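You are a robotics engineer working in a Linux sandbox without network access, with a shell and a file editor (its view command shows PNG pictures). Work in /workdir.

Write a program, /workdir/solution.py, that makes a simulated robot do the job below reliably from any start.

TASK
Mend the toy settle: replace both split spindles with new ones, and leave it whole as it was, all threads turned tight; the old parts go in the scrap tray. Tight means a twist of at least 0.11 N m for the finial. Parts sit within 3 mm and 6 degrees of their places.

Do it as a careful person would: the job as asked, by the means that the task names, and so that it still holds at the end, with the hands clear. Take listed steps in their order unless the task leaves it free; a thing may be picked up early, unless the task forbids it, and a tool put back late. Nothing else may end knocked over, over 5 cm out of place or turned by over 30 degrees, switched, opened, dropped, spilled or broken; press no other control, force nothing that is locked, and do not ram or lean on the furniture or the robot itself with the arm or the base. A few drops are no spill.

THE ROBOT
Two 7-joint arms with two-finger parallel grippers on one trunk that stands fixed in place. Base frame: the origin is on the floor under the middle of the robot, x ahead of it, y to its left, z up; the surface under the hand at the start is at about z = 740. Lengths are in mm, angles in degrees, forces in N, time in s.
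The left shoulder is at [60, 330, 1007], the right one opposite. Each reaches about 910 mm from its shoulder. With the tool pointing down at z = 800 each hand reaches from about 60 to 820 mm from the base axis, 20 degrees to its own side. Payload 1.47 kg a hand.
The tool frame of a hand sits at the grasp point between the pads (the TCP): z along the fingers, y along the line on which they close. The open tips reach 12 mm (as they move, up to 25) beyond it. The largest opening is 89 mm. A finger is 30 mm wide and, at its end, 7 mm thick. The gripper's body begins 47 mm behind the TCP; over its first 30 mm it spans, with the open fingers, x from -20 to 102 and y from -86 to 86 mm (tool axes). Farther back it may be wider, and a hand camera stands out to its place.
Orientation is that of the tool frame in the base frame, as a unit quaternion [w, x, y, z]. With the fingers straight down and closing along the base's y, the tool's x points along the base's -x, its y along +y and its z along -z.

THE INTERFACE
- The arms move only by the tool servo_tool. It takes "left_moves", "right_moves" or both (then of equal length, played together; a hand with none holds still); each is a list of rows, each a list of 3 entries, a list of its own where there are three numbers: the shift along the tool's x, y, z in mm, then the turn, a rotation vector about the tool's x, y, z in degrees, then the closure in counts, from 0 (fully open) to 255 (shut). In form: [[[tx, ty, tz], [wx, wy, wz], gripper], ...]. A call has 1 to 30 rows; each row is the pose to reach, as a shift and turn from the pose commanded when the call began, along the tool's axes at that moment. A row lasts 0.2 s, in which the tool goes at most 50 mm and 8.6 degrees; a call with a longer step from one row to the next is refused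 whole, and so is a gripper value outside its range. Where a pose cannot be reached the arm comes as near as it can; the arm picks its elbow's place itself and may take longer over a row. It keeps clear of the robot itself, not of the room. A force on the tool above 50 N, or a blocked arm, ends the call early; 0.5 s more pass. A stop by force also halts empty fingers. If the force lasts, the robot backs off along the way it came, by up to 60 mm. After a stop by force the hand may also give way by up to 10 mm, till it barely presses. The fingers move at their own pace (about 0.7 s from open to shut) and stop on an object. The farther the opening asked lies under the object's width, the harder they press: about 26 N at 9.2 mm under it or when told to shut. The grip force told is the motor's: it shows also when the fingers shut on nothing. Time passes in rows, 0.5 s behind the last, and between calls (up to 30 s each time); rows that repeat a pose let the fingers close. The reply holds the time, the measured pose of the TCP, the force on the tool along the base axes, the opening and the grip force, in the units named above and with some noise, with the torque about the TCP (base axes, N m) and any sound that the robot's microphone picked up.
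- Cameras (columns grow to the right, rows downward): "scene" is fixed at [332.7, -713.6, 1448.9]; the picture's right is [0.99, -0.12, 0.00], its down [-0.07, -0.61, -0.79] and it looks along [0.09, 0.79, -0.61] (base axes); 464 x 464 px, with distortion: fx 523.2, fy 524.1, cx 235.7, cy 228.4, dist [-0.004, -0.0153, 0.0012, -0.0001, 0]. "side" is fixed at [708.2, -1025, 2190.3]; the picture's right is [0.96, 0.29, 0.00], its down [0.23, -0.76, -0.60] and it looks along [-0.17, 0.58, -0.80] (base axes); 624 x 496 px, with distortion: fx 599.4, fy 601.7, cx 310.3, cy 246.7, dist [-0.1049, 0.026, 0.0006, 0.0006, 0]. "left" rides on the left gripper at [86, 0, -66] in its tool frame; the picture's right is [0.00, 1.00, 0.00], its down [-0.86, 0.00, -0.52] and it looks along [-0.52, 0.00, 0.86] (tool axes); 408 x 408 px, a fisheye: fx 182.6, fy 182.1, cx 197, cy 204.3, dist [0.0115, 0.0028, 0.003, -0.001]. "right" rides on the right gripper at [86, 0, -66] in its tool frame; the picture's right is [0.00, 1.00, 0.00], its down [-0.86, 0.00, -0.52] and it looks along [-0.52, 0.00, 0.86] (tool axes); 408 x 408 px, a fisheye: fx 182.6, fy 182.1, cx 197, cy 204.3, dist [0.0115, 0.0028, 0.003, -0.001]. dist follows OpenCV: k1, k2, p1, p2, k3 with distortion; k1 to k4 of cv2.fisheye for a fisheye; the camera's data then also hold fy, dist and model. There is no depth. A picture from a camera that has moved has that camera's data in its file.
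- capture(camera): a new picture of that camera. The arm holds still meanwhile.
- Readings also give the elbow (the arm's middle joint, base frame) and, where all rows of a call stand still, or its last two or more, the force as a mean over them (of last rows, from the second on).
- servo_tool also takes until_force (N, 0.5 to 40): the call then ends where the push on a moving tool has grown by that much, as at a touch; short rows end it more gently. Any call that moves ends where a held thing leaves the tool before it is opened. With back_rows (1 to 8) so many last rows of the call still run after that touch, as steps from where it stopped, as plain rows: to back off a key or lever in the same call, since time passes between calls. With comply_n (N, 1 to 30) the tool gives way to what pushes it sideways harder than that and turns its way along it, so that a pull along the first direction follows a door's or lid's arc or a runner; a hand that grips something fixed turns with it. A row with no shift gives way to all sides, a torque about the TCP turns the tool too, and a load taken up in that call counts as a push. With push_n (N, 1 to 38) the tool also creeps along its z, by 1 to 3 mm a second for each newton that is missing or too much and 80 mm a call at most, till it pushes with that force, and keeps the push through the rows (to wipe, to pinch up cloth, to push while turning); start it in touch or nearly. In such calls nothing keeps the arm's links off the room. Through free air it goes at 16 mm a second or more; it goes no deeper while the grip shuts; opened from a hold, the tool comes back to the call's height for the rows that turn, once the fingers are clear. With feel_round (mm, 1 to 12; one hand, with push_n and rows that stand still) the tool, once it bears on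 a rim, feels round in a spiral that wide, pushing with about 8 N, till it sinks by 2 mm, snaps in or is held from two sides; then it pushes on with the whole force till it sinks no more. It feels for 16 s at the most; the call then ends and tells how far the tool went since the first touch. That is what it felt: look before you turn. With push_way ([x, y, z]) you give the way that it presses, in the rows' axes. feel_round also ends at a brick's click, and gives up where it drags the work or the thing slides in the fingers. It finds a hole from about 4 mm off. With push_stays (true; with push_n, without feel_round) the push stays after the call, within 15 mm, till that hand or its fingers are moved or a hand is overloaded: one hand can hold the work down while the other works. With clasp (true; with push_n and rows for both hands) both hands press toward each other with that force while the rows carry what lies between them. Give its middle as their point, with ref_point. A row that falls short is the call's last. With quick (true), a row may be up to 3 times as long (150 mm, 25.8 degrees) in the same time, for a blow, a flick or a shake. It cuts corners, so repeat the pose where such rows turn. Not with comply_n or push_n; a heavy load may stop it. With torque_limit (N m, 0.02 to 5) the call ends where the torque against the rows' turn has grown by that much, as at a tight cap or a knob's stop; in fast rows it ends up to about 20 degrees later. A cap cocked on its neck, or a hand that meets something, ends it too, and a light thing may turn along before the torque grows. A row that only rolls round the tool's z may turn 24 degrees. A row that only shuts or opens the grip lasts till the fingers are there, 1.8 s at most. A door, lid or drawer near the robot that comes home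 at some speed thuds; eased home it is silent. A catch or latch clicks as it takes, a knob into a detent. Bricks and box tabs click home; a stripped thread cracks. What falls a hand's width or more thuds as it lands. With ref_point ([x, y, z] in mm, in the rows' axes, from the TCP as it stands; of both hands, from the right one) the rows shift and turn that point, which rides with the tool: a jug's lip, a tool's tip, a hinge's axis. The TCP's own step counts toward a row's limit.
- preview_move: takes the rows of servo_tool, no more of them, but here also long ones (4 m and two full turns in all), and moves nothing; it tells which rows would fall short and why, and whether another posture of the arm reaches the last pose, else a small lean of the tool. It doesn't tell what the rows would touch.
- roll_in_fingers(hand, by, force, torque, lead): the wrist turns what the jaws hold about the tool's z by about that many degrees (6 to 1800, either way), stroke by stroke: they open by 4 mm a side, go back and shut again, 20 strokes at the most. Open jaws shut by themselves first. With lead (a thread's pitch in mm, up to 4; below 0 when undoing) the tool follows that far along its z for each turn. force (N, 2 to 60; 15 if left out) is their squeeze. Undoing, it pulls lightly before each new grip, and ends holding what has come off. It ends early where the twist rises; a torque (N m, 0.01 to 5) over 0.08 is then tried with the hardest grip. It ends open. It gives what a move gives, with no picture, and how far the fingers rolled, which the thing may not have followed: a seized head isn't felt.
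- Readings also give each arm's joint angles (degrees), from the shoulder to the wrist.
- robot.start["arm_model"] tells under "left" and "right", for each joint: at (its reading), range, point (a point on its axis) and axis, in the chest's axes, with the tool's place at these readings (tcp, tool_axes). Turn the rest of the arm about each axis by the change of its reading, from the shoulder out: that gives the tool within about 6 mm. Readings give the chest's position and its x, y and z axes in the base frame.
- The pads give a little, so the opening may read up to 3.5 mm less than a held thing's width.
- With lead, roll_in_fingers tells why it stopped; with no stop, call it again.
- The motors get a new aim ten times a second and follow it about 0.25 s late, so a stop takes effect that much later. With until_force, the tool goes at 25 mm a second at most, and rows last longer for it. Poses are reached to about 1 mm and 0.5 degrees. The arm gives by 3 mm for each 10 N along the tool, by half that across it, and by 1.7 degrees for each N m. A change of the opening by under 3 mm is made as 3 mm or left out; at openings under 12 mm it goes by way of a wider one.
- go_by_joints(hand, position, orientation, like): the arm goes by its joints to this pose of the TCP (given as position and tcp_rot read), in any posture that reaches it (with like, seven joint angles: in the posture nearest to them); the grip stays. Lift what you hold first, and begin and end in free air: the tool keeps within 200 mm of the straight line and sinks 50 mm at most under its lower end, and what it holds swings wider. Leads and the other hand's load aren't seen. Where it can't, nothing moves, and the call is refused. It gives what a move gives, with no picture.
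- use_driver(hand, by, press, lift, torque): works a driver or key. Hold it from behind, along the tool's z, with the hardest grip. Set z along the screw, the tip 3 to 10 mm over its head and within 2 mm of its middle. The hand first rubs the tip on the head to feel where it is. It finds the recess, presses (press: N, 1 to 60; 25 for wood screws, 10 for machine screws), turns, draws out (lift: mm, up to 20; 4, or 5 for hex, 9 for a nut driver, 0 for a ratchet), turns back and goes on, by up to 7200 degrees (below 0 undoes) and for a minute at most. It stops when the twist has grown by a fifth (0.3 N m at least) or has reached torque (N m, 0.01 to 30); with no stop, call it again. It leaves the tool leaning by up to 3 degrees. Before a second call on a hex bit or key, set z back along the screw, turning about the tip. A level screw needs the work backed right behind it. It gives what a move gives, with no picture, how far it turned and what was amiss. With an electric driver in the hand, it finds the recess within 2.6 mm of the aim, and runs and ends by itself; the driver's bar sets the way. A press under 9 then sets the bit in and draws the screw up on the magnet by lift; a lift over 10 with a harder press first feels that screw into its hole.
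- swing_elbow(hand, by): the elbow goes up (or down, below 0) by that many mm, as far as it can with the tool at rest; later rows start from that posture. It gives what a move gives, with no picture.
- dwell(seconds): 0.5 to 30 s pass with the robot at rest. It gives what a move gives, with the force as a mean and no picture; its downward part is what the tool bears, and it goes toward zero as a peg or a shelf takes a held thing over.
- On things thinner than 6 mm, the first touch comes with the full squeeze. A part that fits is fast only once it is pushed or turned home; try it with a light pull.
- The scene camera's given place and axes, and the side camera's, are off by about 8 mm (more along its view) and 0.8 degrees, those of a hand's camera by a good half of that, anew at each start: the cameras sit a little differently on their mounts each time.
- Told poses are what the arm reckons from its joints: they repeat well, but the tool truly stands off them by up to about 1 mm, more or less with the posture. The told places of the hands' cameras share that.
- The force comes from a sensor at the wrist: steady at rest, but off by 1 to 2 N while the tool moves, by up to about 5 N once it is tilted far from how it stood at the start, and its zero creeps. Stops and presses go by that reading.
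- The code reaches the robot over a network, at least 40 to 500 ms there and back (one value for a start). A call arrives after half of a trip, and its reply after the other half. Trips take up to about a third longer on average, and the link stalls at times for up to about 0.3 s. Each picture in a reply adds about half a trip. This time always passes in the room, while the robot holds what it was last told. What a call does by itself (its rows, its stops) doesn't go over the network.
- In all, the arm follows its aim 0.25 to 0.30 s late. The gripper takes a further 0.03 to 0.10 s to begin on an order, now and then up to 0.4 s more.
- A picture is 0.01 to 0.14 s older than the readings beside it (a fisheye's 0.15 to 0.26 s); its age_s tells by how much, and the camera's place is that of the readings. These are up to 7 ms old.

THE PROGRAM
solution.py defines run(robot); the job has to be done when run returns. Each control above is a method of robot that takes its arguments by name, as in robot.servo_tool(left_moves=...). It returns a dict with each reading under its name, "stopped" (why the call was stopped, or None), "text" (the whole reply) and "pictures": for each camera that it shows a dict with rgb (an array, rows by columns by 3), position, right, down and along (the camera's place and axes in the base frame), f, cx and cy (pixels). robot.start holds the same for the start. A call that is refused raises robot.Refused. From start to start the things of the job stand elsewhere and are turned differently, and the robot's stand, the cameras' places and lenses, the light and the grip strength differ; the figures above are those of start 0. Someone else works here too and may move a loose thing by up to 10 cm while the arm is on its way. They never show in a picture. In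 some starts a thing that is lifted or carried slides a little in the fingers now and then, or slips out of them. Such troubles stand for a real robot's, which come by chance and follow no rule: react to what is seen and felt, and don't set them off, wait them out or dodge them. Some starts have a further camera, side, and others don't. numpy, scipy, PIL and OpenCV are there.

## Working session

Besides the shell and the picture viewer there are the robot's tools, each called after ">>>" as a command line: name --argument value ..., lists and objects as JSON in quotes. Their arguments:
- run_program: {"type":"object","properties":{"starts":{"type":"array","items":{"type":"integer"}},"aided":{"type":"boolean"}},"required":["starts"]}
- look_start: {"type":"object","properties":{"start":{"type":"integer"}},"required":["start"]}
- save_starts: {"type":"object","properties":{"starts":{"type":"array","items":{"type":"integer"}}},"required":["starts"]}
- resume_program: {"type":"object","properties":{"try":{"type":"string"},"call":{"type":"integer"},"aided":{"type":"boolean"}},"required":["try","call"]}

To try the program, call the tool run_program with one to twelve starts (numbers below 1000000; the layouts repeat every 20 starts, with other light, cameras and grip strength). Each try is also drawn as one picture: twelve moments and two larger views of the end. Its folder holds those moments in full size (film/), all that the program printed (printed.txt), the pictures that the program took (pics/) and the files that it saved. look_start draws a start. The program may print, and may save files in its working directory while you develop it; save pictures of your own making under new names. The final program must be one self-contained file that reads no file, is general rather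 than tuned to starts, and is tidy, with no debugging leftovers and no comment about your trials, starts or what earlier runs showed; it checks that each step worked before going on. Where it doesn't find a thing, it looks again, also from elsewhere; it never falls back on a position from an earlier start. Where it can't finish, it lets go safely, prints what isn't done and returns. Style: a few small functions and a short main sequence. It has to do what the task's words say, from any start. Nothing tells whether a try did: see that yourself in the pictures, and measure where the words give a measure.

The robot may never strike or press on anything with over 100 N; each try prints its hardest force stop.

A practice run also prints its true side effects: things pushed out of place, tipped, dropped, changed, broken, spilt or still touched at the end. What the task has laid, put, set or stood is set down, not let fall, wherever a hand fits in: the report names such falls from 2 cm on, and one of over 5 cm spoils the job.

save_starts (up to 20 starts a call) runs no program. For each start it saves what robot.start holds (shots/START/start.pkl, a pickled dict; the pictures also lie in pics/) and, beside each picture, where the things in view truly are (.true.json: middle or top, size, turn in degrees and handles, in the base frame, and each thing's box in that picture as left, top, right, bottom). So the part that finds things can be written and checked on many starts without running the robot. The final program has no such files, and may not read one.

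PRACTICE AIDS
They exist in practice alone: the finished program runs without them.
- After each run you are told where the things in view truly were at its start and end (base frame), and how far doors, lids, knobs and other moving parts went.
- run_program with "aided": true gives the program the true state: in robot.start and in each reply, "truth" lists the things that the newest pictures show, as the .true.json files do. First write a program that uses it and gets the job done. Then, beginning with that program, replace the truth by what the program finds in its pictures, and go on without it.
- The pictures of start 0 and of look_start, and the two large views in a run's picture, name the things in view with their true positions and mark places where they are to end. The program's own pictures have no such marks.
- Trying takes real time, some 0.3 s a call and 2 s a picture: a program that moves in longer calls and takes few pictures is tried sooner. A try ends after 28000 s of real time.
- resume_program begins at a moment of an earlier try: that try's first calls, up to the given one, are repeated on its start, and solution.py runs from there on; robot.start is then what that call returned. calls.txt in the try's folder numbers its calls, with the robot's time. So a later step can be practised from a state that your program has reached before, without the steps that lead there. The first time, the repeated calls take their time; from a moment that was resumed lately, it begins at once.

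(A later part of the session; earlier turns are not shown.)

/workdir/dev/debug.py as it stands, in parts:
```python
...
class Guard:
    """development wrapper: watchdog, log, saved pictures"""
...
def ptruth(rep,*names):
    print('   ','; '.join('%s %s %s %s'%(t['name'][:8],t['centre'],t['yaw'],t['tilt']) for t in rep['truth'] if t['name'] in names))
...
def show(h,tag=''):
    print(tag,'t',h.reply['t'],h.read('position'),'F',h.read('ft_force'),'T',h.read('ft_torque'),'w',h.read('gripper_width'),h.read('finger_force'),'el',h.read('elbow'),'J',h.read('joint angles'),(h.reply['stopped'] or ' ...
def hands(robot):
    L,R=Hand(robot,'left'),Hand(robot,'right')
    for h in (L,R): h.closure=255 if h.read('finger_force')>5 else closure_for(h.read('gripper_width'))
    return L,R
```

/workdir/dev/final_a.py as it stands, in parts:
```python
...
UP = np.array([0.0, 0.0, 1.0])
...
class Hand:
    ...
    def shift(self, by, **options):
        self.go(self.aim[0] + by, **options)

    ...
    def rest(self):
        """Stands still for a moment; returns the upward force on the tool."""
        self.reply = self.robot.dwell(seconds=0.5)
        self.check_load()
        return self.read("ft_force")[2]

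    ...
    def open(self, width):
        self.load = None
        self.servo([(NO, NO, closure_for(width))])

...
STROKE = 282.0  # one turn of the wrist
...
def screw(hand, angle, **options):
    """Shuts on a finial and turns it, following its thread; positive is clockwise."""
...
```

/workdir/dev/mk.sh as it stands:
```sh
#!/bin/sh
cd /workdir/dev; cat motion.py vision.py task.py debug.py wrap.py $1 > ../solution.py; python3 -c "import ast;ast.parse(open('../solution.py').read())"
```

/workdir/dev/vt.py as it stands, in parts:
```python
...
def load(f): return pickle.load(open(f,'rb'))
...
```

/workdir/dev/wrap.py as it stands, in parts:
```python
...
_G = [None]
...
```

```bash
cd /workdir && sed -n 78,143p runs/035_start144/calls.txt | awk '{printf "%s:%s:%s ", $1,$2,substr($4,1,3)}'; echo; echo; sed -n 76,150p runs/030_start104/log.txt | cut -c1-170 | sed 's/ q\[[^]]*\]//; s/rt=[0-9]* //' | sed -n 1,75p
```

```text
78:101.7:dwe 79:101.8:cap 80:104.4:ser 81:105.5:dwe 82:105.6:cap 83:106.8:dwe 84:110.6:ser 85:114.0:ser 86:117.7:ser 87:121.2:ser 88:124.9:ser 89:128.3:ser 90:131.9:ser 91:135.3:ser 92:138.7:ser 93:142.2:ser 94:145.6:ser 95:149.0:ser 96:152.4:ser 97:153.2:ser 98:154.3:dwe 99:155.1:ser 100:158.5:ser 101:162.2:ser 102:163.0:ser 103:164.1:dwe 104:165.7:ser 105:171.1:ser 106:172.9:ser 107:174.0:dwe 108:174.1:cap 109:175.6:ser 110:178.0:ser 111:181.5:ser 112:182.5:ser 113:183.3:ser 114:184.4:dwe 115:184.5:cap 116:185.6:ser 117:187.4:ser 118:188.8:go_ 119:190.0:ser 120:191.1:dwe 121:191.2:cap 122:193.8:ser 123:194.9:dwe 124:195.0:cap 125:196.2:dwe 126:199.7:ser 127:203.1:ser 128:206.5:ser 129:209.9:ser 130:213.4:ser 131:216.8:ser 132:220.4:ser 133:223.8:ser 134:227.3:ser 135:230.8:ser 136:234.4:ser 137:237.8:ser 138:241.3:ser 139:242.1:ser 140:243.2:dwe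 141:244.4:ser 142:246.8:ser 143:252.4:ser 

52 capture left snap_011_take_both_finials.hover.find
      fit seen_in SETTLE [458.9, 39.1, 740.0] [-0.0, 0.0, -0.3] 0.49
      fit seen_in SETTLE [459.0, 39.1, 740.0] [-0.0, 0.0, -0.3] 0.49
      fit seen_in SETTLE [459.0, 62.5, 740.0] [-0.0, -0.0, -0.3] 0.34
      fit seen_in SETTLE [459.0, 39.1, 740.0] [-0.0, 0.0, -0.3] 0.49
53 servo {'until_force': 5} t=64.1 l [496.2, 146.9, 962.6] F[0.2, 0.6, 0.1] T[-0.1, 0.03, 0.01] w40.0/0.1 el[111.9, 308.8, 1299.2] J[14
54 dwell {'seconds': 0.5} t=65.2 l [496.0, 146.9, 962.7] F[0.1, 0.9, 0.0] T[-0.13, 0.03, 0.01] w40.0/0.0 el[111.9, 308.8, 1299.2] J[14.
55 capture left snap_012_attempt.loosen_finials.take_both_finials
      fit confirm SETTLE [459.1, 39.4, 740.0] [-0.0, 0.0, -0.3] 0.45
56 servo  t=66.6 r [460.0, -358.5, 1059.4] F[0.2, 0.3, 0.5] T[-0.03, 0.02, -0.01] w39.7/0.1 el[35.9, -329.0, 1304.0] J[-3.5, -14.8, -0.6
57 go_by {'position': [494.40607747798384, -69.0790837821915, 1055.0], 'orientation': [0.0, -0.571514717290077, 0.8205918156555326, 0.0], 'like': [31.00436810357935, 5.31
58 servo  t=71.3 r [494.2, -69.1, 1005.5] F[0.0, 0.5, 0.5] T[-0.06, 0.01, 0.0] w39.7/0.1 el[131.9, -291.2, 1293.3] J[22.4, 5.8, 9.1, 1
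59 dwell {'seconds': 0.5} t=72.4 r [494.1, -69.3, 1005.2] F[0.1, 0.3, 0.5] T[-0.04, 0.03, 0.0] w39.7/0.0 el[131.9, -292.0, 1293.0] J[22
60 capture right snap_013_take_both_finials.hover.find
      fit seen_in SETTLE [460.4, 40.9, 740.0] [0.0, 0.0, -0.3] 0.52
      fit seen_in SETTLE [460.4, 40.9, 740.0] [0.0, 0.0, -0.3] 0.52
      fit seen_in SETTLE [460.2, 16.7, 740.0] [0.0, 0.0, -0.3] 0.28
61 servo {'until_force': 5} t=75.1 r [495.8, -67.1, 962.7] F[0.2, 0.3, 1.0] T[-0.04, 0.03, 0.0] w39.7/0.0 el[141.0, -288.0, 1290.1] J[
62 dwell {'seconds': 0.5} t=76.2 r [495.8, -67.1, 963.0] F[0.1, 0.2, 0.9] T[-0.03, 0.01, 0.0] w39.7/0.0 el[140.2, -288.1, 1290.1] J[22.
63 capture right snap_014_attempt.loosen_finials.take_both_finials
      fit confirm SETTLE [460.6, 40.9, 740.0] [0.0, 0.0, -0.3] 0.53
64 servo  t=77.6 l [495.9, 147.1, 962.8] F[-0.5, 1.3, -0.1] T[-0.12, 0.03, 0.01] w24.8/28.2 el[111.9, 308.8, 1299.2] J[14.1, 0.6, 8.8, 
65 servo  t=78.6 r [496.0, -67.2, 963.1] F[0.7, -0.2, 1.0] T[-0.02, 0.0, 0.0] w24.8/27.9 el[141.0, -288.0, 1290.2] J[22.5, 7.7, 9.1, 10
66 servo  t=80.9 l [496.4, 147.0, 962.9] F[-0.2, 1.4, 0.0] T[-0.18, -0.03, 0.0] w24.8/27.5 el[111.9, 308.8, 1299.2] J[14.2, 0.8, 8.7, 1
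67 servo  t=83.1 r [495.8, -67.2, 963.2] F[0.2, 0.3, 0.3] T[-0.05, 0.02, 0.0] w24.8/27.2 el[141.1, -289.0, 1290.9] J[20.4, 7.6, 11.3,
68 servo  t=84.1 l [496.4, 147.0, 962.9] F[0.0, 1.1, -0.1] T[-0.17, 0.01, 0.0] w38.1/0.0 el[111.9, 308.8, 1299.2] J[14.2, 0.8, 8.7, 11
69 servo  t=85.2 r [495.8, -67.2, 963.1] F[0.1, 0.2, 0.3] T[-0.03, 0.02, 0.0] w38.1/0.1 el[141.1, -289.0, 1290.9] J[20.4, 7.6, 11.3, 
70 servo  t=86.6 l [495.6, 147.6, 1054.8] F[0.2, 0.6, -0.5] T[-0.1, 0.03, 0.01] w38.1/0.1 el[100.0, 311.9, 1301.0] J[14.0, -1.7, 8.7, 
71 servo  t=88.1 r [495.6, -67.1, 1055.0] F[0.1, 0.4, 0.2] T[-0.06, 0.01, -0.01] w38.1/0.1 el[131.1, -292.1, 1294.0] J[20.4, 5.6, 1
72 go_by {'position': [460.4040763337803, -359.13704098054706, 1060.0], 'orientation': [0.0, 1.0, 6.123233995736766e-17, 0.0], 'like': [-4.167863994169063, -15.1384967339
73 servo  t=91.8 r [460.7, -359.1, 1059.7] F[0.3, 0.4, 0.1] T[-0.05, 0.04, -0.01] w38.1/0.1 el[36.1, -331.1, 1304.0] J[-1.5, -14.8, -
74 servo  t=93.2 l [495.6, 147.5, 1054.8] F[0.1, 0.8, -0.2] T[-0.12, 0.02, 0.01] w41.2/0.0 el[100.0, 311.9, 1301.0] J[14.0, -1.6, 8.7,
75 go_by {'position': [495.85095001771407, -67.31984527990268, 1055.0], 'orientation': [0.0, 0.029363204196126893, 0.9995688081564653, 0.0], 'like': [42.36235870018813, 2
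76 servo  t=100.5 l [495.9, -67.2, 1005.8] F[0.3, 1.1, -0.5] T[-0.17, 0.04, 0.0] w41.2/0.1 el[183.0, 224.2, 1255.9] J[39.7, 23.0, 3.3, 80.4,
77 dwell {'seconds': 0.5} t=101.5 l [496.1, -67.4, 1005.1] F[0.3, 1.4, -0.3] T[-0.2, 0.06, 0.0] w41.2/0.0 el[183.1, 223.0, 1256.0] J[39.
78 capture left snap_015_take_off_finial.hover.find
      fit seen_in SETTLE [460.2, 39.3, 740.0] [-0.0, 0.0, -0.2] 0.71
79 servo {'until_force': 5} t=104.2 l [496.2, -68.9, 962.6] F[0.1, 0.7, -0.1] T[-0.11, 0.03, 0.01] w41.2/0.0 el[187.0, 221.0, 1253.1] J[
80 dwell {'seconds': 0.5} t=105.3 l [496.2, -68.9, 962.6] F[0.0, 0.9, -0.1] T[-0.13, 0.02, 0.01] w41.2/0.1 el[187.0, 221.0, 1254.0] J[39
81 capture left snap_016_take_apart.attempt.take_off_finial
      fit confirm SETTLE [460.2, 39.4, 740.0] [-0.0, 0.0, -0.2] 0.75
82 dwell {'seconds': 0.5} t=106.5 l [496.2, -68.9, 962.6] F[0.0, 0.7, 0.0] T[-0.12, 0.01, 0.01] w41.2/0.1 el[187.0, 221.0, 1254.0] J[39.
83 servo  t=110.2 l [496.5, -68.8, 963.6] F[0.3, 0.9, 0.0] T[-0.11, -0.01, 0.02] w24.8/27.7 el[144.9, 171.1, 1244.0] J[72.7, 29.0, -39.7,
84 servo  t=113.7 l [496.4, -68.5, 963.3] F[0.1, 1.0, -0.1] T[-0.17, 0.01, -0.02] w38.1/0.1 el[186.1, 222.1, 1254.1] J[39.4, 23.8, 3.8
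85 servo  t=117.2 l [496.5, -68.5, 964.2] F[0.7, 0.8, 0.1] T[-0.18, 0.21, 0.02] w24.5/27.8 el[145.1, 171.0, 1243.9] J[72.5, 29.0, -39.
86 servo  t=120.6 l [496.3, -69.2, 964.0] F[0.3, 0.9, -0.5] T[-0.13, 0.05, -0.01] w38.1/0.1 el[184.0, 219.9, 1254.0] J[40.8, 23.7, 2.2,
87 servo  t=124.1 l [496.5, -68.9, 965.3] F[0.4, 0.7, -0.1] T[-0.14, 0.03, 0.0] w24.8/27.9 el[146.9, 173.1, 1245.0] J[71.3, 28.6, -
88 servo  t=127.7 l [496.0, -68.8, 964.9] F[0.7, 1.0, 0.0] T[-0.15, 0.11, -0.01] w38.4/0.0 el[184.2, 220.9, 1255.1] J[40.2, 23.6, 2.8,
89 servo  t=131.1 l [496.4, -68.4, 965.7] F[0.3, 1.0, -0.1] T[-0.07, 0.05, 0.01] w24.5/27.8 el[145.1, 170.9, 1244.0] J[72.6, 29.0, 
90 servo  t=134.7 l [496.2, -68.5, 965.7] F[0.1, 0.7, -0.2] T[-0.11, 0.02, 0.01] w38.1/0.1 el[186.0, 222.1, 1254.1] J[39.3, 23.6, 3.9,
91 servo  t=138.1 l [496.3, -68.8, 966.7] F[0.4, 0.8, 0.4] T[-0.14, 0.09, 0.0] w24.8/28.0 el[145.0, 171.0, 1243.8] J[72.3, 28.9, -39.3,
92 servo  t=141.6 l [496.4, -68.5, 966.4] F[0.0, 0.9, -0.1] T[-0.12, 0.01, 0.0] w38.4/0.0 el[187.0, 222.1, 1254.0] J[38.9, 23.9, 4.5, 85.
93 servo  t=145.0 l [496.4, -68.9, 967.4] F[0.2, 0.7, -0.5] T[-0.14, 0.04, -0.01] w24.5/27.7 el[146.0, 172.1, 1244.1] J[72.1, 28.7, -3
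94 servo  t=148.5 l [496.4, -68.7, 967.4] F[-0.5, 0.7, -0.2] T[-0.12, -0.06, 0.0] w38.1/0.0 el[186.0, 223.3, 1254.0] J[38.8, 23.7, 4.6,
95 servo  t=151.9 l [496.3, -68.9, 968.3] F[0.2, 0.0, 0.0] T[-0.09, 0.03, 0.02] w24.8/28.0 el[146.0, 173.1, 1245.1] J[72.0, 28.6, -38.
96 servo  t=152.8 l [496.0, -68.5, 969.2] F[-0.4, 1.3, -5.2] T[-0.15, -0.05, -0.01] w24.8/27.9 el[146.0, 174.1, 1245.0] J[71.9, 28.
97 dwell {'seconds': 0.5} t=153.8 l [496.0, -68.5, 970.0] F[0.0, 1.4, -4.9] T[-0.13, 0.09, -0.01] w24.8/28.1 el[146.0, 174.1, 1245.0] 
98 servo  t=154.7 l [496.1, -70.0, 968.5] F[1.1, -1.7, -1.2] T[-0.08, 0.14, 0.0] w24.8/27.9 el[146.0, 172.9, 1243.9] J[71.8, 28.6, -38
99 servo  t=158.2 l [496.2, -68.8, 968.7] F[0.5, 0.5, -0.4] T[-0.08, 0.1, 0.01] w38.1/0.1 el[185.0, 220.9, 1254.0] J[39.8, 23.7, 3.4, 85.
100 servo  t=161.9 l [496.2, -68.7, 969.2] F[0.5, 0.8, 0.1] T[-0.12, 0.09, 0.0] w24.5/27.7 el[148.2, 175.2, 1246.1] J[70.7, 28.1, -
101 servo  t=162.7 l [496.3, -68.7, 972.0] F[0.3, 0.7, -0.1] T[-0.1, 0.05, 0.01] w24.5/27.9 el[147.9, 176.0, 1246.0] J[70.6, 28.0, 
102 dwell {'seconds': 0.5} t=163.8 l [496.2, -68.8, 971.9] F[0.4, 0.7, -0.2] T[-0.1, 0.05, 0.01] w24.5/27.7 el[147.9, 176.0, 1246.0
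103 servo {'until_force': 5} t=165.4 l [496.2, -68.6, 997.4] F[-0.1, 0.5, -0.4] T[-0.07, -0.02, 0.01] w24.5/27.7 el[146.9, 175.9, 1
104 servo  t=170.9 l [496.0, -68.6, 997.6] F[-0.1, 0.7, -0.1] T[-0.11, -0.01, 0.01] w24.5/28.3 el[181.9, 222.1, 1256.1] J[40.6, 23.1, 2.
105 servo  t=172.7 l [426.4, -52.4, 999.7] F[0.0, 0.7, -0.5] T[-0.1, 0.01, 0.01] w24.5/27.9 el[134.1, 257.1, 1286.1] J[42.3, 10.3, 4.4, 
106 dwell {'seconds': 0.5} t=173.8 l [426.7, -52.5, 999.6] F[0.1, 0.6, -0.4] T[-0.1, 0.03, 0.0] w24.5/27.9 el[135.1, 256.9, 1286.1] J[42
107 capture left snap_017_take_off_finial.hover.find
      fit seen_in SETTLE [459.6, 38.1, 740.0] [-0.0, 0.0, -0.3] 0.63
      fit seen_in SETTLE [459.6, 38.1, 740.0] [-0.0, 0.0, -0.3] 0.63
      fit seen_in SETTLE [459.6, 38.1, 740.0] [-0.0, 0.0, -0.3] 0.63
      fit seen_in SETTLE [459.6, 38.1, 740.0] [-0.0, 0.0, -0.3] 0.63
108 servo  t=175.3 l [426.2, -54.3, 999.5] F[0.1, 0.2, -0.4] T[-0.03, 0.02, 0.0] w24.5/27.5 el[135.1, 256.2, 1284.9] J[42.4, 10.5, 4.4, 
109 servo  t=177.8 l [426.4, -53.3, 881.7] F[0.1, 0.7, -0.3] T[-0.11, 0.02, 0.0] w24.5/27.4 el[156.8, 238.0, 1273.2] J[41.5, 16.6, 5.2, 110
110 servo {'until_force': 3.0} t=181.4 l [427.0, -53.4, 857.4] F[0.1, 1.1, 0.1] T[-0.13, 0.05, 0.01] w24.5/27.4 el[162.0, 228.0, 1267.9] 
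111 servo  t=182.5 l [427.0, -53.4, 857.3] F[0.2, 0.7, -0.4] T[-0.11, 0.04, 0.01] w45.3/0.2 el[162.0, 228.0, 1267.9] J[44.2, 18.7, 2.3, 1
```

View /workdir/runs/035_start147/film.png

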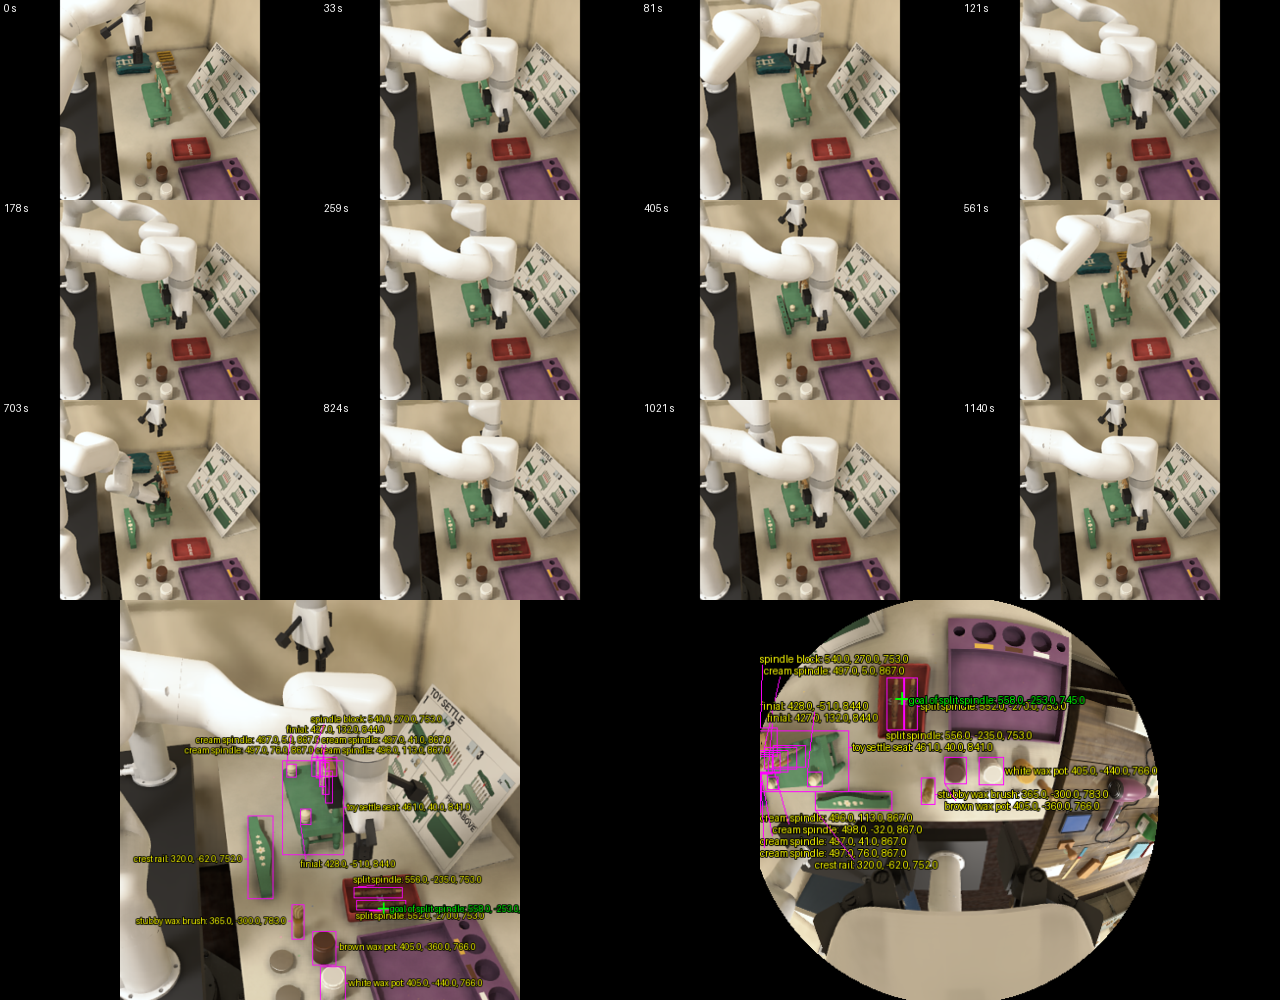

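View /workdir/runs/035_start158/film.png

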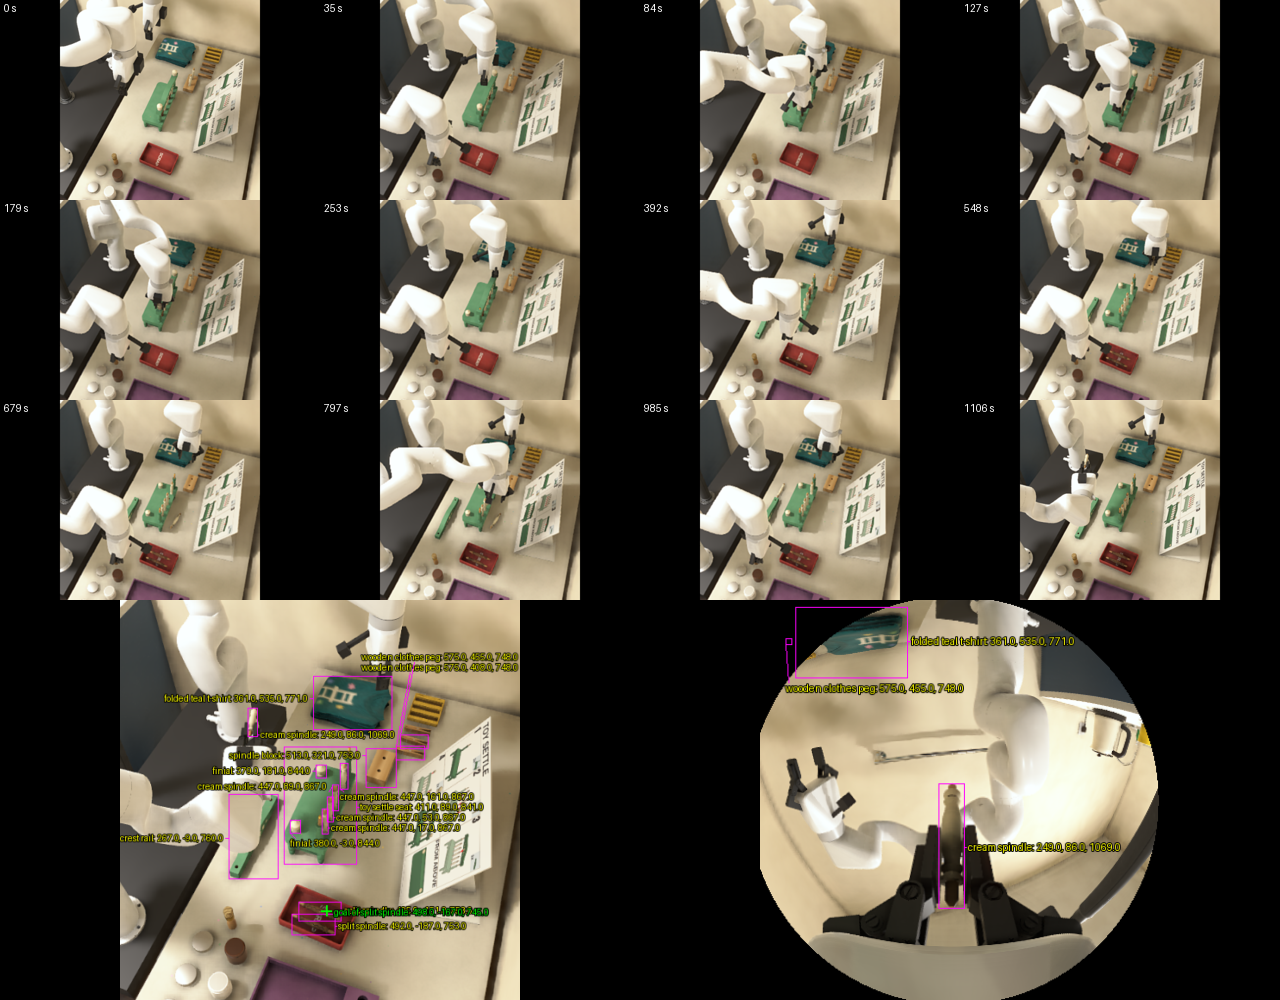

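```bash
cd /workdir/dev && sed -n '/^class Part/,/^class Thing/p' vision.py; cat wrap.py; sed -n 1,60p inject.py
```

```text
class Part:
    """A loose part of the settle, with its origin at its foot.

    rests are the ways in which it may lie, lengthwise along y: (height of its middle, turn); patches are what shows
    of it from above; holds are places along it for the fingers, the best first.
    """

    def __init__(self, name, shape, size, axis, rests, patches, opening, holds=(0,)):
        self.name, self.shape, self.size, self.axis = name, shape, vec(*size), vec(*axis)
        self.width, self.middle = size[0], size[2] / 2 * UP
        self.rests = [(level * UP - turn(rotvec) @ self.middle, turn(rotvec)) for level, rotvec in rests]
        self.patches, self.height, self.opening, self.holds = patches, rests[0][0], opening, holds

    def sightings(self, views, around, level=0.0, span=340):
        """The poses in which the pictures show such a part, the likeliest first."""
        found, yaws = [], np.arange(-90, 90, 6)
        for score, (place, axes) in candidates(views, self.patches, level + self.height, around, span, yaws, 8):
            fits = []
            for rest, leaning in itertools.product(self.rests, (0, 1)):
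                slack = (np.abs(rest[1].T) @ [(6, 10 * leaning), (6, 10 * leaning), (8 * leaning, 10)]).T.ravel()
                pose, share = fit(self.shape, compose((place + level * UP, axes), rest), views, slack, (4, 3, 2, 2))
                fits.append((score + share * (1 - 0.2 * leaning), pose))
            found.append(max(fits, key=first))
        poses = []
        for merit, pose in sorted(found, key=first, reverse=True):
            if merit > 0.95 and not any(self.overlap(pose, other) for other in poses):
                poses.append(pose)
        return poses

    def overlap(self, pose, other):
        apart, turned = compose(inverse(self.lying(pose)), self.lying(other))
        return abs(apart[0]) < 8 and abs(apart[1]) < 70 and abs(turned[1, 1]) > 0.98

    def lying(self, pose):
        """A frame at the part's middle, with y along it and z upward."""
        along = pose[1] @ self.axis
        across = unit(np.cross(along, UP))
        return pose[0] + pose[1] @ self.middle, np.c_[across, along, np.cross(across, along)]

    def ways(self, pose):
        """Ways to get at the lying part: how awkward each is (0: a square grip), the tool's pose, opening and drag.

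        With a drag the fingers don't grip: their shut tips press on the part and draw it away by that much.
        """
        lying = self.lying(pose)
        level, breadth = lying[0][2] - TABLE, np.linalg.norm(lying[1][:, 0] @ pose[1] * self.size)
        tall, opening = level > 0.7 * breadth, min(self.opening, breadth + 18)
        rolls = (0, -12, 12, -24, 24) if tall else (0, -12, 12)
        for yaw, along, pitch, roll in itertools.product((90, 270), self.holds, (0, 12, -20, -40), rolls):
            axes = turn([0, roll, 0]) @ attitude(yaw, pitch)
            tips = along * attitude(yaw)[:, 0] + ((opening / 2 + 7) * np.sin(np.radians(abs(roll))) - 6.5) * UP
            awkward = abs(pitch) / 15 + abs(roll) / 4 + (along != self.holds[0]) * (2 + (along / 45) ** 2)
            yield awkward, compose(lying, (tips - axes @ (15 * np.sign(pitch), 0, 24.5), axes)), opening, np.zeros(3)
        for yaw, along, pitch, share in itertools.product((0, 180), (0, 20), (-42, 20), () if tall else (0, 1)):
            axes = attitude(yaw, pitch)
            away = -np.sign(axes[0, 2])
            tips = vec(away * max(7, share * 0.4 * breadth), along, level)
            tool = tips - axes @ (15 * np.sign(pitch), 0, 24.5), axes
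            yield 7 + share + along / 10, compose(lying, tool), 0, 45 * away * lying[1][:, 0]


def spindle(name, paint, patches, holds):
    return Part(name, spindle_shape(paint), (14.7, 14.7, SPINDLE_LENGTH), UP, [(7.4, (-90, 0, 0))], patches, 26, holds)


OLD_SPINDLE = spindle("split spindle", "tan", [("brown", 14, 76, 0), ("tan", 9, 15, -46), ("tan", 9, 15, 46)],
                      (0, 20, -20, 36, -36))
NEW_SPINDLE = spindle("new spindle", "cream", [("pale", 9, 60, 0), ("ruddy", 9, 14, -47), ("ruddy", 9, 14, 47)],
                      (20, 0, -20, 36, -36))
RAIL = Part("rail", LOOSE_RAIL, (24, 250, 40), (0, 1, 0),
            [(20, NO), (12, (0, 90, 0)), (12, (0, -90, 0)), (20, (0, 180, 0))], [("green", 30, 250, 0)], 56,
            (30, 0, -30, 70, -70, 105, -105, 122, -122))
FINIAL = Part("finial", KNOB, (25, 25, 32), (0, 1, 0), [(16, NO)], [("cream", 24, 24, 0)], 45)

TIPS = 8 ** 3


def gripper_points(opening):
    """Points in the tool's frame, TIPS each for the fingertips, the fingers, and parts of the body and the wrist."""
    boxes = ((-15, 15, opening / 2 + 7, -15, 24), (-18, 18, opening / 2 + 20, -47, -15),
             (-20, 20, 54 + 0.36 * opening, -77, -47), (-54, 38, 52, -170, -75), (38, 108, 16, -98, -55),
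             (-42, 42, 42, -290, -170))
    return np.vstack([np.mgrid[x0:x1:8j, -y:y:8j, z0:z1:8j].reshape(3, -1).T for x0, x1, y, z0, z1 in boxes])

import sys as _sys, traceback as _tb
_run, _fit = run, fit
_G = [None]
def _caller(skip=2):
    names=[f.name for f in _tb.extract_stack()[:-skip] if not f.name.startswith(('<','_')) and f.name not in('run','look','call','fit')]
    return '.'.join(names[-3:])
def fit(shape,pose,views,slack,*a,**k):
    p,s=_fit(shape,pose,views,slack,*a,**k)
    name=[n for n in ('SETTLE','SEAT','SEAT_FRONT','LOOSE_RAIL','BLOCK','TRAY','KNOB') if globals()[n] is shape]
    if s>0.2 or not ('seen_in' in _caller() or 'sightings' in _caller()):
        _G[0].log.write('      fit %s %s %s %s %.2f%s\n'%(_caller().split('.')[-1],name[0] if name else '?',np.round(p[0],1).tolist(),np.round(turn_of(p[1]),1).tolist(),s,' mount %s'%np.round(views[0].hand.mount,2).tolist() if k.get('calibrate') else ''))
    return p,s
_look=Hand.look
def _look2(self):
    _G[0].tag=_caller(1); _G[0].extra={'mount':self.mount,'camera':self.camera}
    return _look(self)
Hand.look=_look2
_init=Trouble.__init__
def _tinit(self,*a):
    _init(self,*a); _G[0].log.write('!!! TROUBLE %s in %s\n'%(a[0],_caller(1))); print('   (trouble t=%s call %d: %s in %s)'%(_G[0].last['t'],_G[0]._n,a[0],_caller(1)))
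Trouble.__init__=_tinit
def run(robot):
    _G[0]=Guard(robot,CALLS,SECS)
    _run(_G[0])
    print('t',_G[0].last['t'],'calls',_G[0]._n,'real',int(_time.time()-_G[0]._t0))
CALLS,SECS=1500,3600

_best=Job.best_way
def _best2(self,part,pose):
    m,A=part.lying(pose); T=[t for t in (_G[0].__dict__.get('truth') or []) if 'centre' in t]
    near=min(T,key=lambda t:np.linalg.norm(vec(*t['centre'])-m)) if T else None
    print('   seen',part.name,self.settle.local(m).round(0),'yaw %.0f slope %.0f up %.2f'%(heading(A),np.degrees(np.arcsin(A[2,1])),pose[1][2,2]),near and (vec(*near['centre'])-m).round(1))
    hand,tool,op,drag,square=way=_best(self,part,pose)
    rel=compose(inverse((m,A)),tool); lean,yaw=lean_and_yaw(rel[1])
    print('   drag' if drag.any() else '   grip',hand.side,square,rel[0].round(0),'lean',lean.round(0),'yaw %.0f'%yaw,'call',_G[0]._n)
    return way
Job.best_way=_best2

# dev only: lets go of a carried part at a chosen length of its way
_servo=Hand.servo
PLAN={'way':None,'gone':0.0}
def _servo2(self,rows,**options):
    if not self.load or PLAN['way'] is None or options: return _servo(self,rows,**options)
    lengths=[PLAN['gone']+np.linalg.norm(r[0]) for r in rows]
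    k=[i for i,l in enumerate(lengths) if l>PLAN['way']]
    if not k:
        PLAN['gone']=lengths[-1]; return _servo(self,rows,**options)
    k=k[0]; wide=closure_for(self.width+7); PLAN['way']=None
    rows=[(r[0],r[1],SHUT if i<k else wide) for i,r in enumerate(rows[:k+2])]
    rows.append(rows[-1]); part=self.load; self.load=None
    _servo(self,rows); _G[0].log.write('### DROP at %s\n'%np.round(self.pose()[0]))
    self.shut()
    raise Trouble(f"the {part.name} slipped out of the {self.side} hand (injected)",part)
Hand.servo=_servo2
def arm(way): PLAN.update(way=way,gone=0.0)
```

```bash
cd /workdir/dev && cat > q1.py <<'EOF'

def run(robot):
    g=_G[0]=Guard(robot,60,600)
    L,R=hands(g)
    print('start', robot.start.get('left_ft_force'), robot.start.get('left_position'))
    show(L,'start')
    print('rest',L.rest()); 
    screw(L,-STROKE); show(L,'screwed')
    for k in range(4):
        L.shift((3.5 if k==0 else 2)*UP); L.rest(); show(L,'up'); ptruth(L.reply,'finial','toy settle seat')
EOF
sh mk.sh q1.py; cd ..; ls runs/035_start147/pics | grep png | tr '\n' ' '; echo; ls runs/035_start158/pics | grep png | tr '\n' ' '; echo; sed -n 520,595p runs/035_start158/calls.txt | awk '{printf "%s:%s:%s ", $1,$2,substr($4,1,3)}'
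```

```text
000_left.png 000_right.png 000_scene.png 000_side.png 002_left.png 009_right.png 014_right.png 019_right.png 024_right.png 030_right.png 035_left.png 040_left.png 045_left.png 050_left.png 056_left.png 064_left.png 068_left.png 074_right.png 078_right.png 098_left.png 102_left.png 135_left.png 143_left.png 150_left.png 153_left.png 184_left.png 191_left.png 198_left.png 201_left.png 218_left.png 222_left.png 225_left.png 228_left.png 231_left.png 239_right.png 242_right.png 246_right.png 249_right.png 261_left.png 265_left.png 268_left.png 272_left.png 275_left.png 282_right.png 286_right.png 289_right.png 292_right.png 318_left.png 322_left.png 326_left.png 329_left.png 332_left.png 339_right.png 342_right.png 346_right.png 349_right.png 389_left.png 393_left.png 398_left.png 406_right.png 411_right.png 421_right.png 424_right.png 432_right.png 439_right.png 444_right.png 453_right.png 456_right.png 465_right.png 473_left.png 477_left.png 481_left.png 484_left.png 491_left.png 495_left.png 509_left.png 516_left.png 520_left.png 523_left.png 529_left.png 533_left.png 548_left.png 554_left.png 558_left.png 563_left.png 568_left.png 574_left.png 579_left.png 584_left.png 589_left.png 596_left.png 600_left.png 605_left.png 610_left.png 616_left.png 621_left.png 626_left.png 631_left.png 637_left.png 641_left.png 646_left.png 651_left.png 657_left.png 661_left.png 666_left.png 672_left.png 678_left.png 682_left.png 687_left.png 691_left.png 696_left.png 702_left.png 706_left.png 711_left.png 716_left.png 
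000_left.png 000_right.png 000_scene.png 000_side.png 002_left.png 009_right.png 014_right.png 019_right.png 023_right.png 030_right.png 035_left.png 039_left.png 044_left.png 049_left.png 055_left.png 063_left.png 067_left.png 073_right.png 077_right.png 097_left.png 101_left.png 135_left.png 143_left.png 150_left.png 153_left.png 184_left.png 191_left.png 198_left.png 201_left.png 215_left.png 223_right.png 229_right.png 239_right.png 242_right.png 250_right.png 257_right.png 262_right.png 272_right.png 275_right.png 284_right.png 292_left.png 297_left.png 302_left.png 305_left.png 311_left.png 316_left.png 331_left.png 337_left.png 341_left.png 344_left.png 351_left.png 365_left.png 370_left.png 373_left.png 376_left.png 379_left.png 386_right.png 390_right.png 393_right.png 396_right.png 420_left.png 424_left.png 428_left.png 431_left.png 434_left.png 441_right.png 444_right.png 447_right.png 450_right.png 472_left.png 476_left.png 479_left.png 482_left.png 485_left.png 492_right.png 495_right.png 499_right.png 502_right.png 526_left.png 530_left.png 533_left.png 536_left.png 539_left.png 547_right.png 550_right.png 553_right.png 556_right.png 583_left.png 587_left.png 591_left.png 594_left.png 597_left.png 604_right.png 607_right.png 610_right.png 613_right.png 
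520:964.1:ser 521:966.9:ser 522:970.8:go_ 523:971.7:ser 524:974.7:go_ 525:975.9:ser 526:977.1:dwe 527:977.3:cap 528:979.8:ser 529:981.1:ser 530:982.3:dwe 531:982.6:cap 532:985.2:ser 533:986.5:dwe 534:986.7:cap 535:989.0:ser 536:990.2:dwe 537:990.4:cap 538:992.0:ser 539:993.2:dwe 540:993.5:cap 541:995.0:ser 542:1001.3:go_ 543:1002.3:ser 544:1005.9:go_ 545:1007.0:ser 546:1008.2:dwe 547:1008.5:cap 548:1010.8:ser 549:1012.0:dwe 550:1012.2:cap 551:1014.5:ser 552:1015.7:dwe 553:1015.9:cap 554:1018.6:ser 555:1019.8:dwe 556:1020.0:cap 557:1021.5:ser 558:1024.6:go_ 559:1025.6:ser 560:1031.0:ser 561:1034.1:go_ 562:1036.1:ser 563:1045.2:ser 564:1051.0:ser 565:1052.3:ser 566:1053.9:ser 567:1059.5:ser 568:1062.6:ser 569:1064.0:ser 570:1067.6:ser 571:1068.9:ser 572:1075.7:ser 573:1076.8:ser 574:1078.0:ser 575:1080.1:go_ 576:1081.0:ser 577:1083.4:ser 578:1087.1:ser 579:1092.9:ser 580:1094.2:ser 581:1095.6:ser 582:1096.6:ser 583:1098.5:go_ 584:1099.5:ser 585:1100.7:ser 586:1101.6:ser 587:1102.8:ser 588:1103.8:ser 589:1104.9:ser 590:1105.9:ser 
```

>>> resume_program --try "035_start144" --call 137 --aided true

```text
start 144: the program crashed; ended at 238 s after 0 calls; force stops 0; side effects: none; picture: runs/036_start144/film.png
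truly, at the start (base frame, mm): toy settle seat middle [460.0, 40.0, 841.0], turned -90.0 degrees; cream spindle middle [496.0, 112.0, 867.0], turned -90.0 degrees; cream spindle middle [560.0, 299.0, 805.0], turned -81.0 degrees; cream spindle middle [496.0, 40.0, 867.0], turned -90.0 degrees; cream spindle middle [496.0, 4.0, 867.0], turned -90.0 degrees; cream spindle middle [568.0, 250.0, 805.0], turned -81.0 degrees; crest rail middle [496.0, 40.0, 928.0], turned -90.0 degrees; finial middle [496.0, 148.0, 950.0], turned -90.0 degrees; finial middle [496.0, -68.0, 950.0], turned -90.0 degrees; split spindle middle [496.0, 76.0, 867.0], turned -90.0 degrees; split spindle middle [496.0, -32.0, 867.0], turned -90.0 degrees; scrap top [614.0, -244.0, 745.0], turned -97.0 degrees; stubby wax brush middle [365.0, -300.0, 783.0], turned -90.0 degrees; brown wax pot middle [405.0, -360.0, 766.0], turned -90.0 degrees; wax pot lid middle [320.0, -360.0, 746.0], turned -90.0 degrees
truly, at the end (base frame, mm): toy settle seat middle [460.0, 39.0, 841.0], turned -90.0 degrees; cream spindle middle [496.0, 111.0, 867.0], turned -90.0 degrees; cream spindle middle [560.0, 299.0, 805.0], turned -81.0 degrees; cream spindle middle [496.0, 39.0, 867.0], turned -90.0 degrees; cream spindle middle [496.0, 4.0, 867.0], turned -90.0 degrees; cream spindle middle [568.0, 250.0, 805.0], turned -81.0 degrees; crest rail middle [496.0, 39.0, 928.0], turned -90.0 degrees; finial middle [495.0, 148.0, 955.0], turned -157.0 degrees; finial middle [428.0, -53.0, 844.0], turned 127.0 degrees; split spindle middle [496.0, 75.0, 867.0], turned -90.0 degrees; split spindle middle [497.0, -32.0, 867.0], turned -90.0 degrees; scrap top [614.0, -244.0, 745.0], turned -97.0 degrees; spindle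 block middle [564.0, 274.0, 753.0], turned -81.0 degrees; stubby wax brush middle [365.0, -300.0, 783.0], turned -90.0 degrees; brown wax pot middle [405.0, -360.0, 766.0], turned -90.0 degrees; white wax pot middle [405.0, -440.0, 766.0], turned -90.0 degrees
Traceback (most recent call last):
  File "solution.py", line 1490, in run
    L,R=hands(g)
        ~~~~~^^^
  File "solution.py", line 1446, in hands
    L,R=Hand(robot,'left'),Hand(robot,'right')
        ~~~~^^^^^^^^^^^^^^
  File "solution.py", line 103, in __init__
    self.camera = compose(inverse(self.aim), told_frame(robot.start["pictures"][side]))
                                                        ~~~~~~~~~~~~~~~~~~~~~~~^^^^^^
KeyError: 'left'
```

```bash
cd /workdir/dev && cat > res.py <<'EOF'

def resumed(robot,calls=600,secs=2400):
    st=dict(robot.start)
    g=_G[0]=Guard(robot,calls,secs)
    g.start['pictures']={c:robot.capture(camera=c)['pictures'][c] for c in ('left','right')}
    if 'point' not in g.start['arm_model']['left'] or 'axis' not in g.start['arm_model']['left']:
        g.start['arm_model']=ARM_MODEL
    g.start.setdefault('chest position',[0,0,1007.0])
    return g,st
EOF
python3 - <<'EOF'
import pickle,glob
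f=sorted(glob.glob('/workdir/shots/*/start.pkl'))[0]
s=pickle.load(open(f,'rb'))
open('/workdir/dev/res.py','a').write('ARM_MODEL=%r\n'%s['arm_model'])
EOF
sed -i 's/    g=_G\[0\]=Guard(robot,60,600)/    g,st=resumed(robot)/' q1.py && sh mk.sh "res.py q1.py"; head -30 st1.py | cut -c1-200
```

```text
from cam import *
import json,glob
np.set_printoptions(precision=2,suppress=True,linewidth=200)
def truth(s):
    T={}
    for f in sorted(glob.glob(f'../shots/{s}/pics/*.true.json')):
        for t in json.load(open(f))['things']: T[(t['name'],tuple(t.get('centre',t.get('top'))))]=t
    return list(T.values())
def samp(p,P):
    uv=project(p,np.array(P,float)); return cv2.getRectSubPix(cv2.GaussianBlur(p['rgb'].astype(np.float32),(0,0),0.7),(1,1),(float(uv[0]),float(uv[1])))[0,0]
if __name__=='__main__':
  for s in range(20):
    T=truth(s); st=load(f'../shots/{s}/start.pkl')['pictures']
    c=np.array([t for t in T if t['name']=='toy settle seat'][0]['centre'])
    sp=np.mean([t['centre'] for t in T if t['name']=='cream spindle' and t['centre'][2]<820],0)
    tr=np.array([t for t in T if t['name']=='scrap'][0]['top'])
    for h in('left','right'):
        p=st[h]; tab=samp(p,[c[0]-130,c[1],740])
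        f=lambda P:(lambda v:np.array([np.log(v[0]/v[1]),np.log(v[2]/v[1]),v.sum()/3]))((samp(p,P)+3)/(tab+3))
        print(s,h[0],tab.round(),'green',f([c[0]-20,c[1],828]),'block' if h=='left' else 'tray',f([sp[0]-15,sp[1],766]) if h=='left' else f(tr+[-35,0,0]),'fin',f([c[0]+36,c[1]+(108 if h=='left' else -
```

>>> resume_program --try "035_start144" --call 137 --aided true

```text
start 144: the program ran to its end; ended at 250 s after 12 calls; force stops 0; side effects: ws finial0 is still touched; picture: runs/037_start144/film.png
truly, at the start (base frame, mm): toy settle seat middle [460.0, 40.0, 841.0], turned -90.0 degrees; cream spindle middle [496.0, 112.0, 867.0], turned -90.0 degrees; cream spindle middle [560.0, 299.0, 805.0], turned -81.0 degrees; cream spindle middle [496.0, 40.0, 867.0], turned -90.0 degrees; cream spindle middle [496.0, 4.0, 867.0], turned -90.0 degrees; cream spindle middle [568.0, 250.0, 805.0], turned -81.0 degrees; crest rail middle [496.0, 40.0, 928.0], turned -90.0 degrees; finial middle [496.0, 148.0, 950.0], turned -90.0 degrees; finial middle [496.0, -68.0, 950.0], turned -90.0 degrees; split spindle middle [496.0, 76.0, 867.0], turned -90.0 degrees; split spindle middle [496.0, -32.0, 867.0], turned -90.0 degrees; scrap top [614.0, -244.0, 745.0], turned -97.0 degrees; stubby wax brush middle [365.0, -300.0, 783.0], turned -90.0 degrees; brown wax pot middle [405.0, -360.0, 766.0], turned -90.0 degrees; wax pot lid middle [320.0, -360.0, 746.0], turned -90.0 degrees
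truly, at the end (base frame, mm): toy settle seat middle [460.0, 42.0, 845.0], turned -89.0 degrees; cream spindle middle [496.0, 114.0, 874.0], turned -89.0 degrees; cream spindle middle [560.0, 299.0, 805.0], turned -81.0 degrees; cream spindle middle [496.0, 42.0, 871.0], turned -89.0 degrees; cream spindle middle [497.0, 6.0, 870.0], turned -89.0 degrees; cream spindle middle [568.0, 250.0, 805.0], turned -81.0 degrees; crest rail middle [496.0, 40.0, 932.0], turned -89.0 degrees; finial middle [495.0, 147.0, 963.0], turned 126.0 degrees; finial middle [429.0, -50.0, 845.0], turned 128.0 degrees; split spindle middle [496.0, 78.0, 873.0], turned -89.0 degrees; split spindle middle [497.0, -30.0, 869.0], turned -89.0 degrees; scrap top [614.0, -244.0, 745.0], turned -97.0 degrees; spindle block middle [564.0, 274.0, 753.0], turned -81.0 degrees; stubby wax brush middle [365.0, -300.0, 783.0], turned -90.0 degrees; brown wax pot middle [405.0, -360.0, 766.0], turned -90.0 degrees; white wax pot middle [405.0, -440.0, 766.0], turned -90.0 degrees
start [-0.4, -0.4, 0.1] [495.3, 146.9, 967.9]
start t 237.8 [495.3, 146.9, 967.9] F [-0.4, -0.4, 0.1] T [0.06, -0.04, 0.0] w 38.1 0.1 el [111.0, 309.1, 1298.9] J [12.1, 0.6, 10.7, 116.2, -0.2, 63.2, -141.1] 
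rest 0.2
screwed t 242.6 [495.4, 147.0, 968.8] F [-0.3, -0.3, 0.6] T [0.02, -0.02, 0.01] w 24.3 28.5 el [111.9, 309.2, 1299.0] J [13.3, 0.8, 9.6, 115.7, -0.2, 63.8, 141.4] 
up t 244.6 [495.1, 146.0, 970.6] F [-0.7, -1.0, -4.5] T [0.12, -0.08, -0.02] w 24.3 28.1 el [111.9, 309.2, 1299.0] J [13.4, 0.7, 9.7, 115.5, -0.4, 64.1, 141.5] 
    toy sett [460.0, 39.0, 842.0] -90.0 0; finial [495.0, 146.0, 957.0] 125.0 0; finial [428.0, -53.0, 844.0] 127.0 0
up t 246.5 [495.0, 146.2, 972.7] F [-0.5, -0.8, -4.6] T [0.11, -0.13, -0.02] w 24.3 28.4 el [110.9, 308.8, 1300.0] J [13.4, 0.5, 9.7, 115.4, -0.5, 64.3, 141.6] 
    toy sett [460.0, 40.0, 843.0] -89.0 1; finial [495.0, 146.0, 959.0] 126.0 1; finial [428.0, -52.0, 844.0] 128.0 1
up t 248.4 [496.0, 146.7, 974.7] F [-0.5, -0.6, -4.6] T [0.12, -0.2, -0.03] w 24.3 27.6 el [110.9, 308.8, 1300.0] J [13.3, 0.5, 9.7, 115.1, -0.5, 64.5, 141.5] 
    toy sett [461.0, 42.0, 844.0] -90.0 1; finial [496.0, 147.0, 961.0] 126.0 1; finial [429.0, -51.0, 845.0] 127.0 1
up t 250.3 [495.1, 146.2, 976.6] F [-0.5, -0.7, -4.8] T [0.12, -0.19, -0.03] w 24.3 27.9 el [110.0, 308.8, 1299.8] J [13.4, 0.3, 9.7, 115.0, -0.5, 64.9, 141.6] 
    toy sett [460.0, 42.0, 845.0] -89.0 2; finial [495.0, 147.0, 963.0] 126.0 2; finial [429.0, -50.0, 845.0] 128.0 2
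```

```bash
cd /workdir/dev && cat > q1.py <<'EOF'

def run(robot):
    g,st=resumed(robot)
    L,R=hands(g)
    print('start', st.get('left_ft_force'), st.get('left_position'), st.get('left_gripper_width'))
    ptruth(st,'finial','toy settle seat')
    for k in range(3):
        L.shift(2*UP); L.rest(); show(L,'up'); ptruth(L.reply,'finial','toy settle seat')
EOF
sh mk.sh "res.py q1.py"
```

```text
(no output)
```

>>> resume_program --try "035_start144" --call 140 --aided true

```text
start 144: the program ran to its end; ended at 249 s after 8 calls; force stops 0; side effects: ws finial0 is still touched; picture: runs/038_start144/film.png
truly, at the start (base frame, mm): toy settle seat middle [460.0, 40.0, 841.0], turned -90.0 degrees; cream spindle middle [496.0, 112.0, 867.0], turned -90.0 degrees; cream spindle middle [560.0, 299.0, 805.0], turned -81.0 degrees; cream spindle middle [496.0, 40.0, 867.0], turned -90.0 degrees; cream spindle middle [496.0, 4.0, 867.0], turned -90.0 degrees; cream spindle middle [568.0, 250.0, 805.0], turned -81.0 degrees; crest rail middle [496.0, 40.0, 928.0], turned -90.0 degrees; finial middle [496.0, 148.0, 950.0], turned -90.0 degrees; finial middle [496.0, -68.0, 950.0], turned -90.0 degrees; split spindle middle [496.0, 76.0, 867.0], turned -90.0 degrees; split spindle middle [496.0, -32.0, 867.0], turned -90.0 degrees; scrap top [614.0, -244.0, 745.0], turned -97.0 degrees; stubby wax brush middle [365.0, -300.0, 783.0], turned -90.0 degrees; brown wax pot middle [405.0, -360.0, 766.0], turned -90.0 degrees; wax pot lid middle [320.0, -360.0, 746.0], turned -90.0 degrees
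truly, at the end (base frame, mm): toy settle seat middle [461.0, 42.0, 846.0], turned -89.0 degrees; cream spindle middle [496.0, 114.0, 874.0], turned -89.0 degrees; cream spindle middle [560.0, 299.0, 805.0], turned -81.0 degrees; cream spindle middle [497.0, 42.0, 872.0], turned -89.0 degrees; cream spindle middle [497.0, 6.0, 870.0], turned -89.0 degrees; cream spindle middle [568.0, 250.0, 805.0], turned -81.0 degrees; crest rail middle [497.0, 39.0, 932.0], turned -89.0 degrees; finial middle [496.0, 146.0, 964.0], turned 126.0 degrees; finial middle [429.0, -50.0, 845.0], turned 128.0 degrees; split spindle middle [496.0, 78.0, 873.0], turned -89.0 degrees; split spindle middle [497.0, -30.0, 869.0], turned -89.0 degrees; scrap top [614.0, -244.0, 745.0], turned -97.0 degrees; spindle block middle [564.0, 274.0, 753.0], turned -81.0 degrees; stubby wax brush middle [365.0, -300.0, 783.0], turned -90.0 degrees; brown wax pot middle [405.0, -360.0, 766.0], turned -90.0 degrees; white wax pot middle [405.0, -440.0, 766.0], turned -90.0 degrees
start [-0.6, -1.0, -4.7] [495.2, 146.3, 970.2] 24.3
    toy sett [460.0, 39.0, 842.0] -90.0 0; finial [495.0, 146.0, 957.0] 125.0 0; finial [428.0, -53.0, 844.0] 127.0 0
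up t 245.5 [495.3, 146.3, 973.1] F [-0.3, -0.9, -4.6] T [0.14, -0.17, -0.03] w 24.3 27.9 el [111.0, 309.0, 1300.0] J [13.3, 0.5, 9.7, 115.3, -0.4, 64.3, 141.3] 
    toy sett [460.0, 40.0, 844.0] -89.0 1; finial [495.0, 147.0, 960.0] 126.0 1; finial [428.0, -52.0, 844.0] 127.0 1
up t 247.4 [495.4, 146.2, 974.7] F [-0.6, -0.9, -4.4] T [0.17, -0.2, -0.03] w 24.3 27.7 el [111.0, 309.0, 1300.0] J [13.3, 0.5, 9.7, 115.1, -0.5, 64.6, 141.3] 
    toy sett [460.0, 41.0, 844.0] -89.0 1; finial [495.0, 147.0, 961.0] 126.0 1; finial [428.0, -51.0, 845.0] 128.0 1
up t 249.3 [495.3, 146.2, 977.1] F [-0.4, -0.7, -4.6] T [0.18, -0.18, -0.03] w 24.3 27.7 el [109.9, 309.1, 1299.8] J [13.4, 0.3, 9.7, 114.9, -0.5, 64.9, 141.3] 
    toy sett [461.0, 42.0, 846.0] -89.0 2; finial [496.0, 146.0, 964.0] 126.0 2; finial [429.0, -50.0, 845.0] 128.0 2
```

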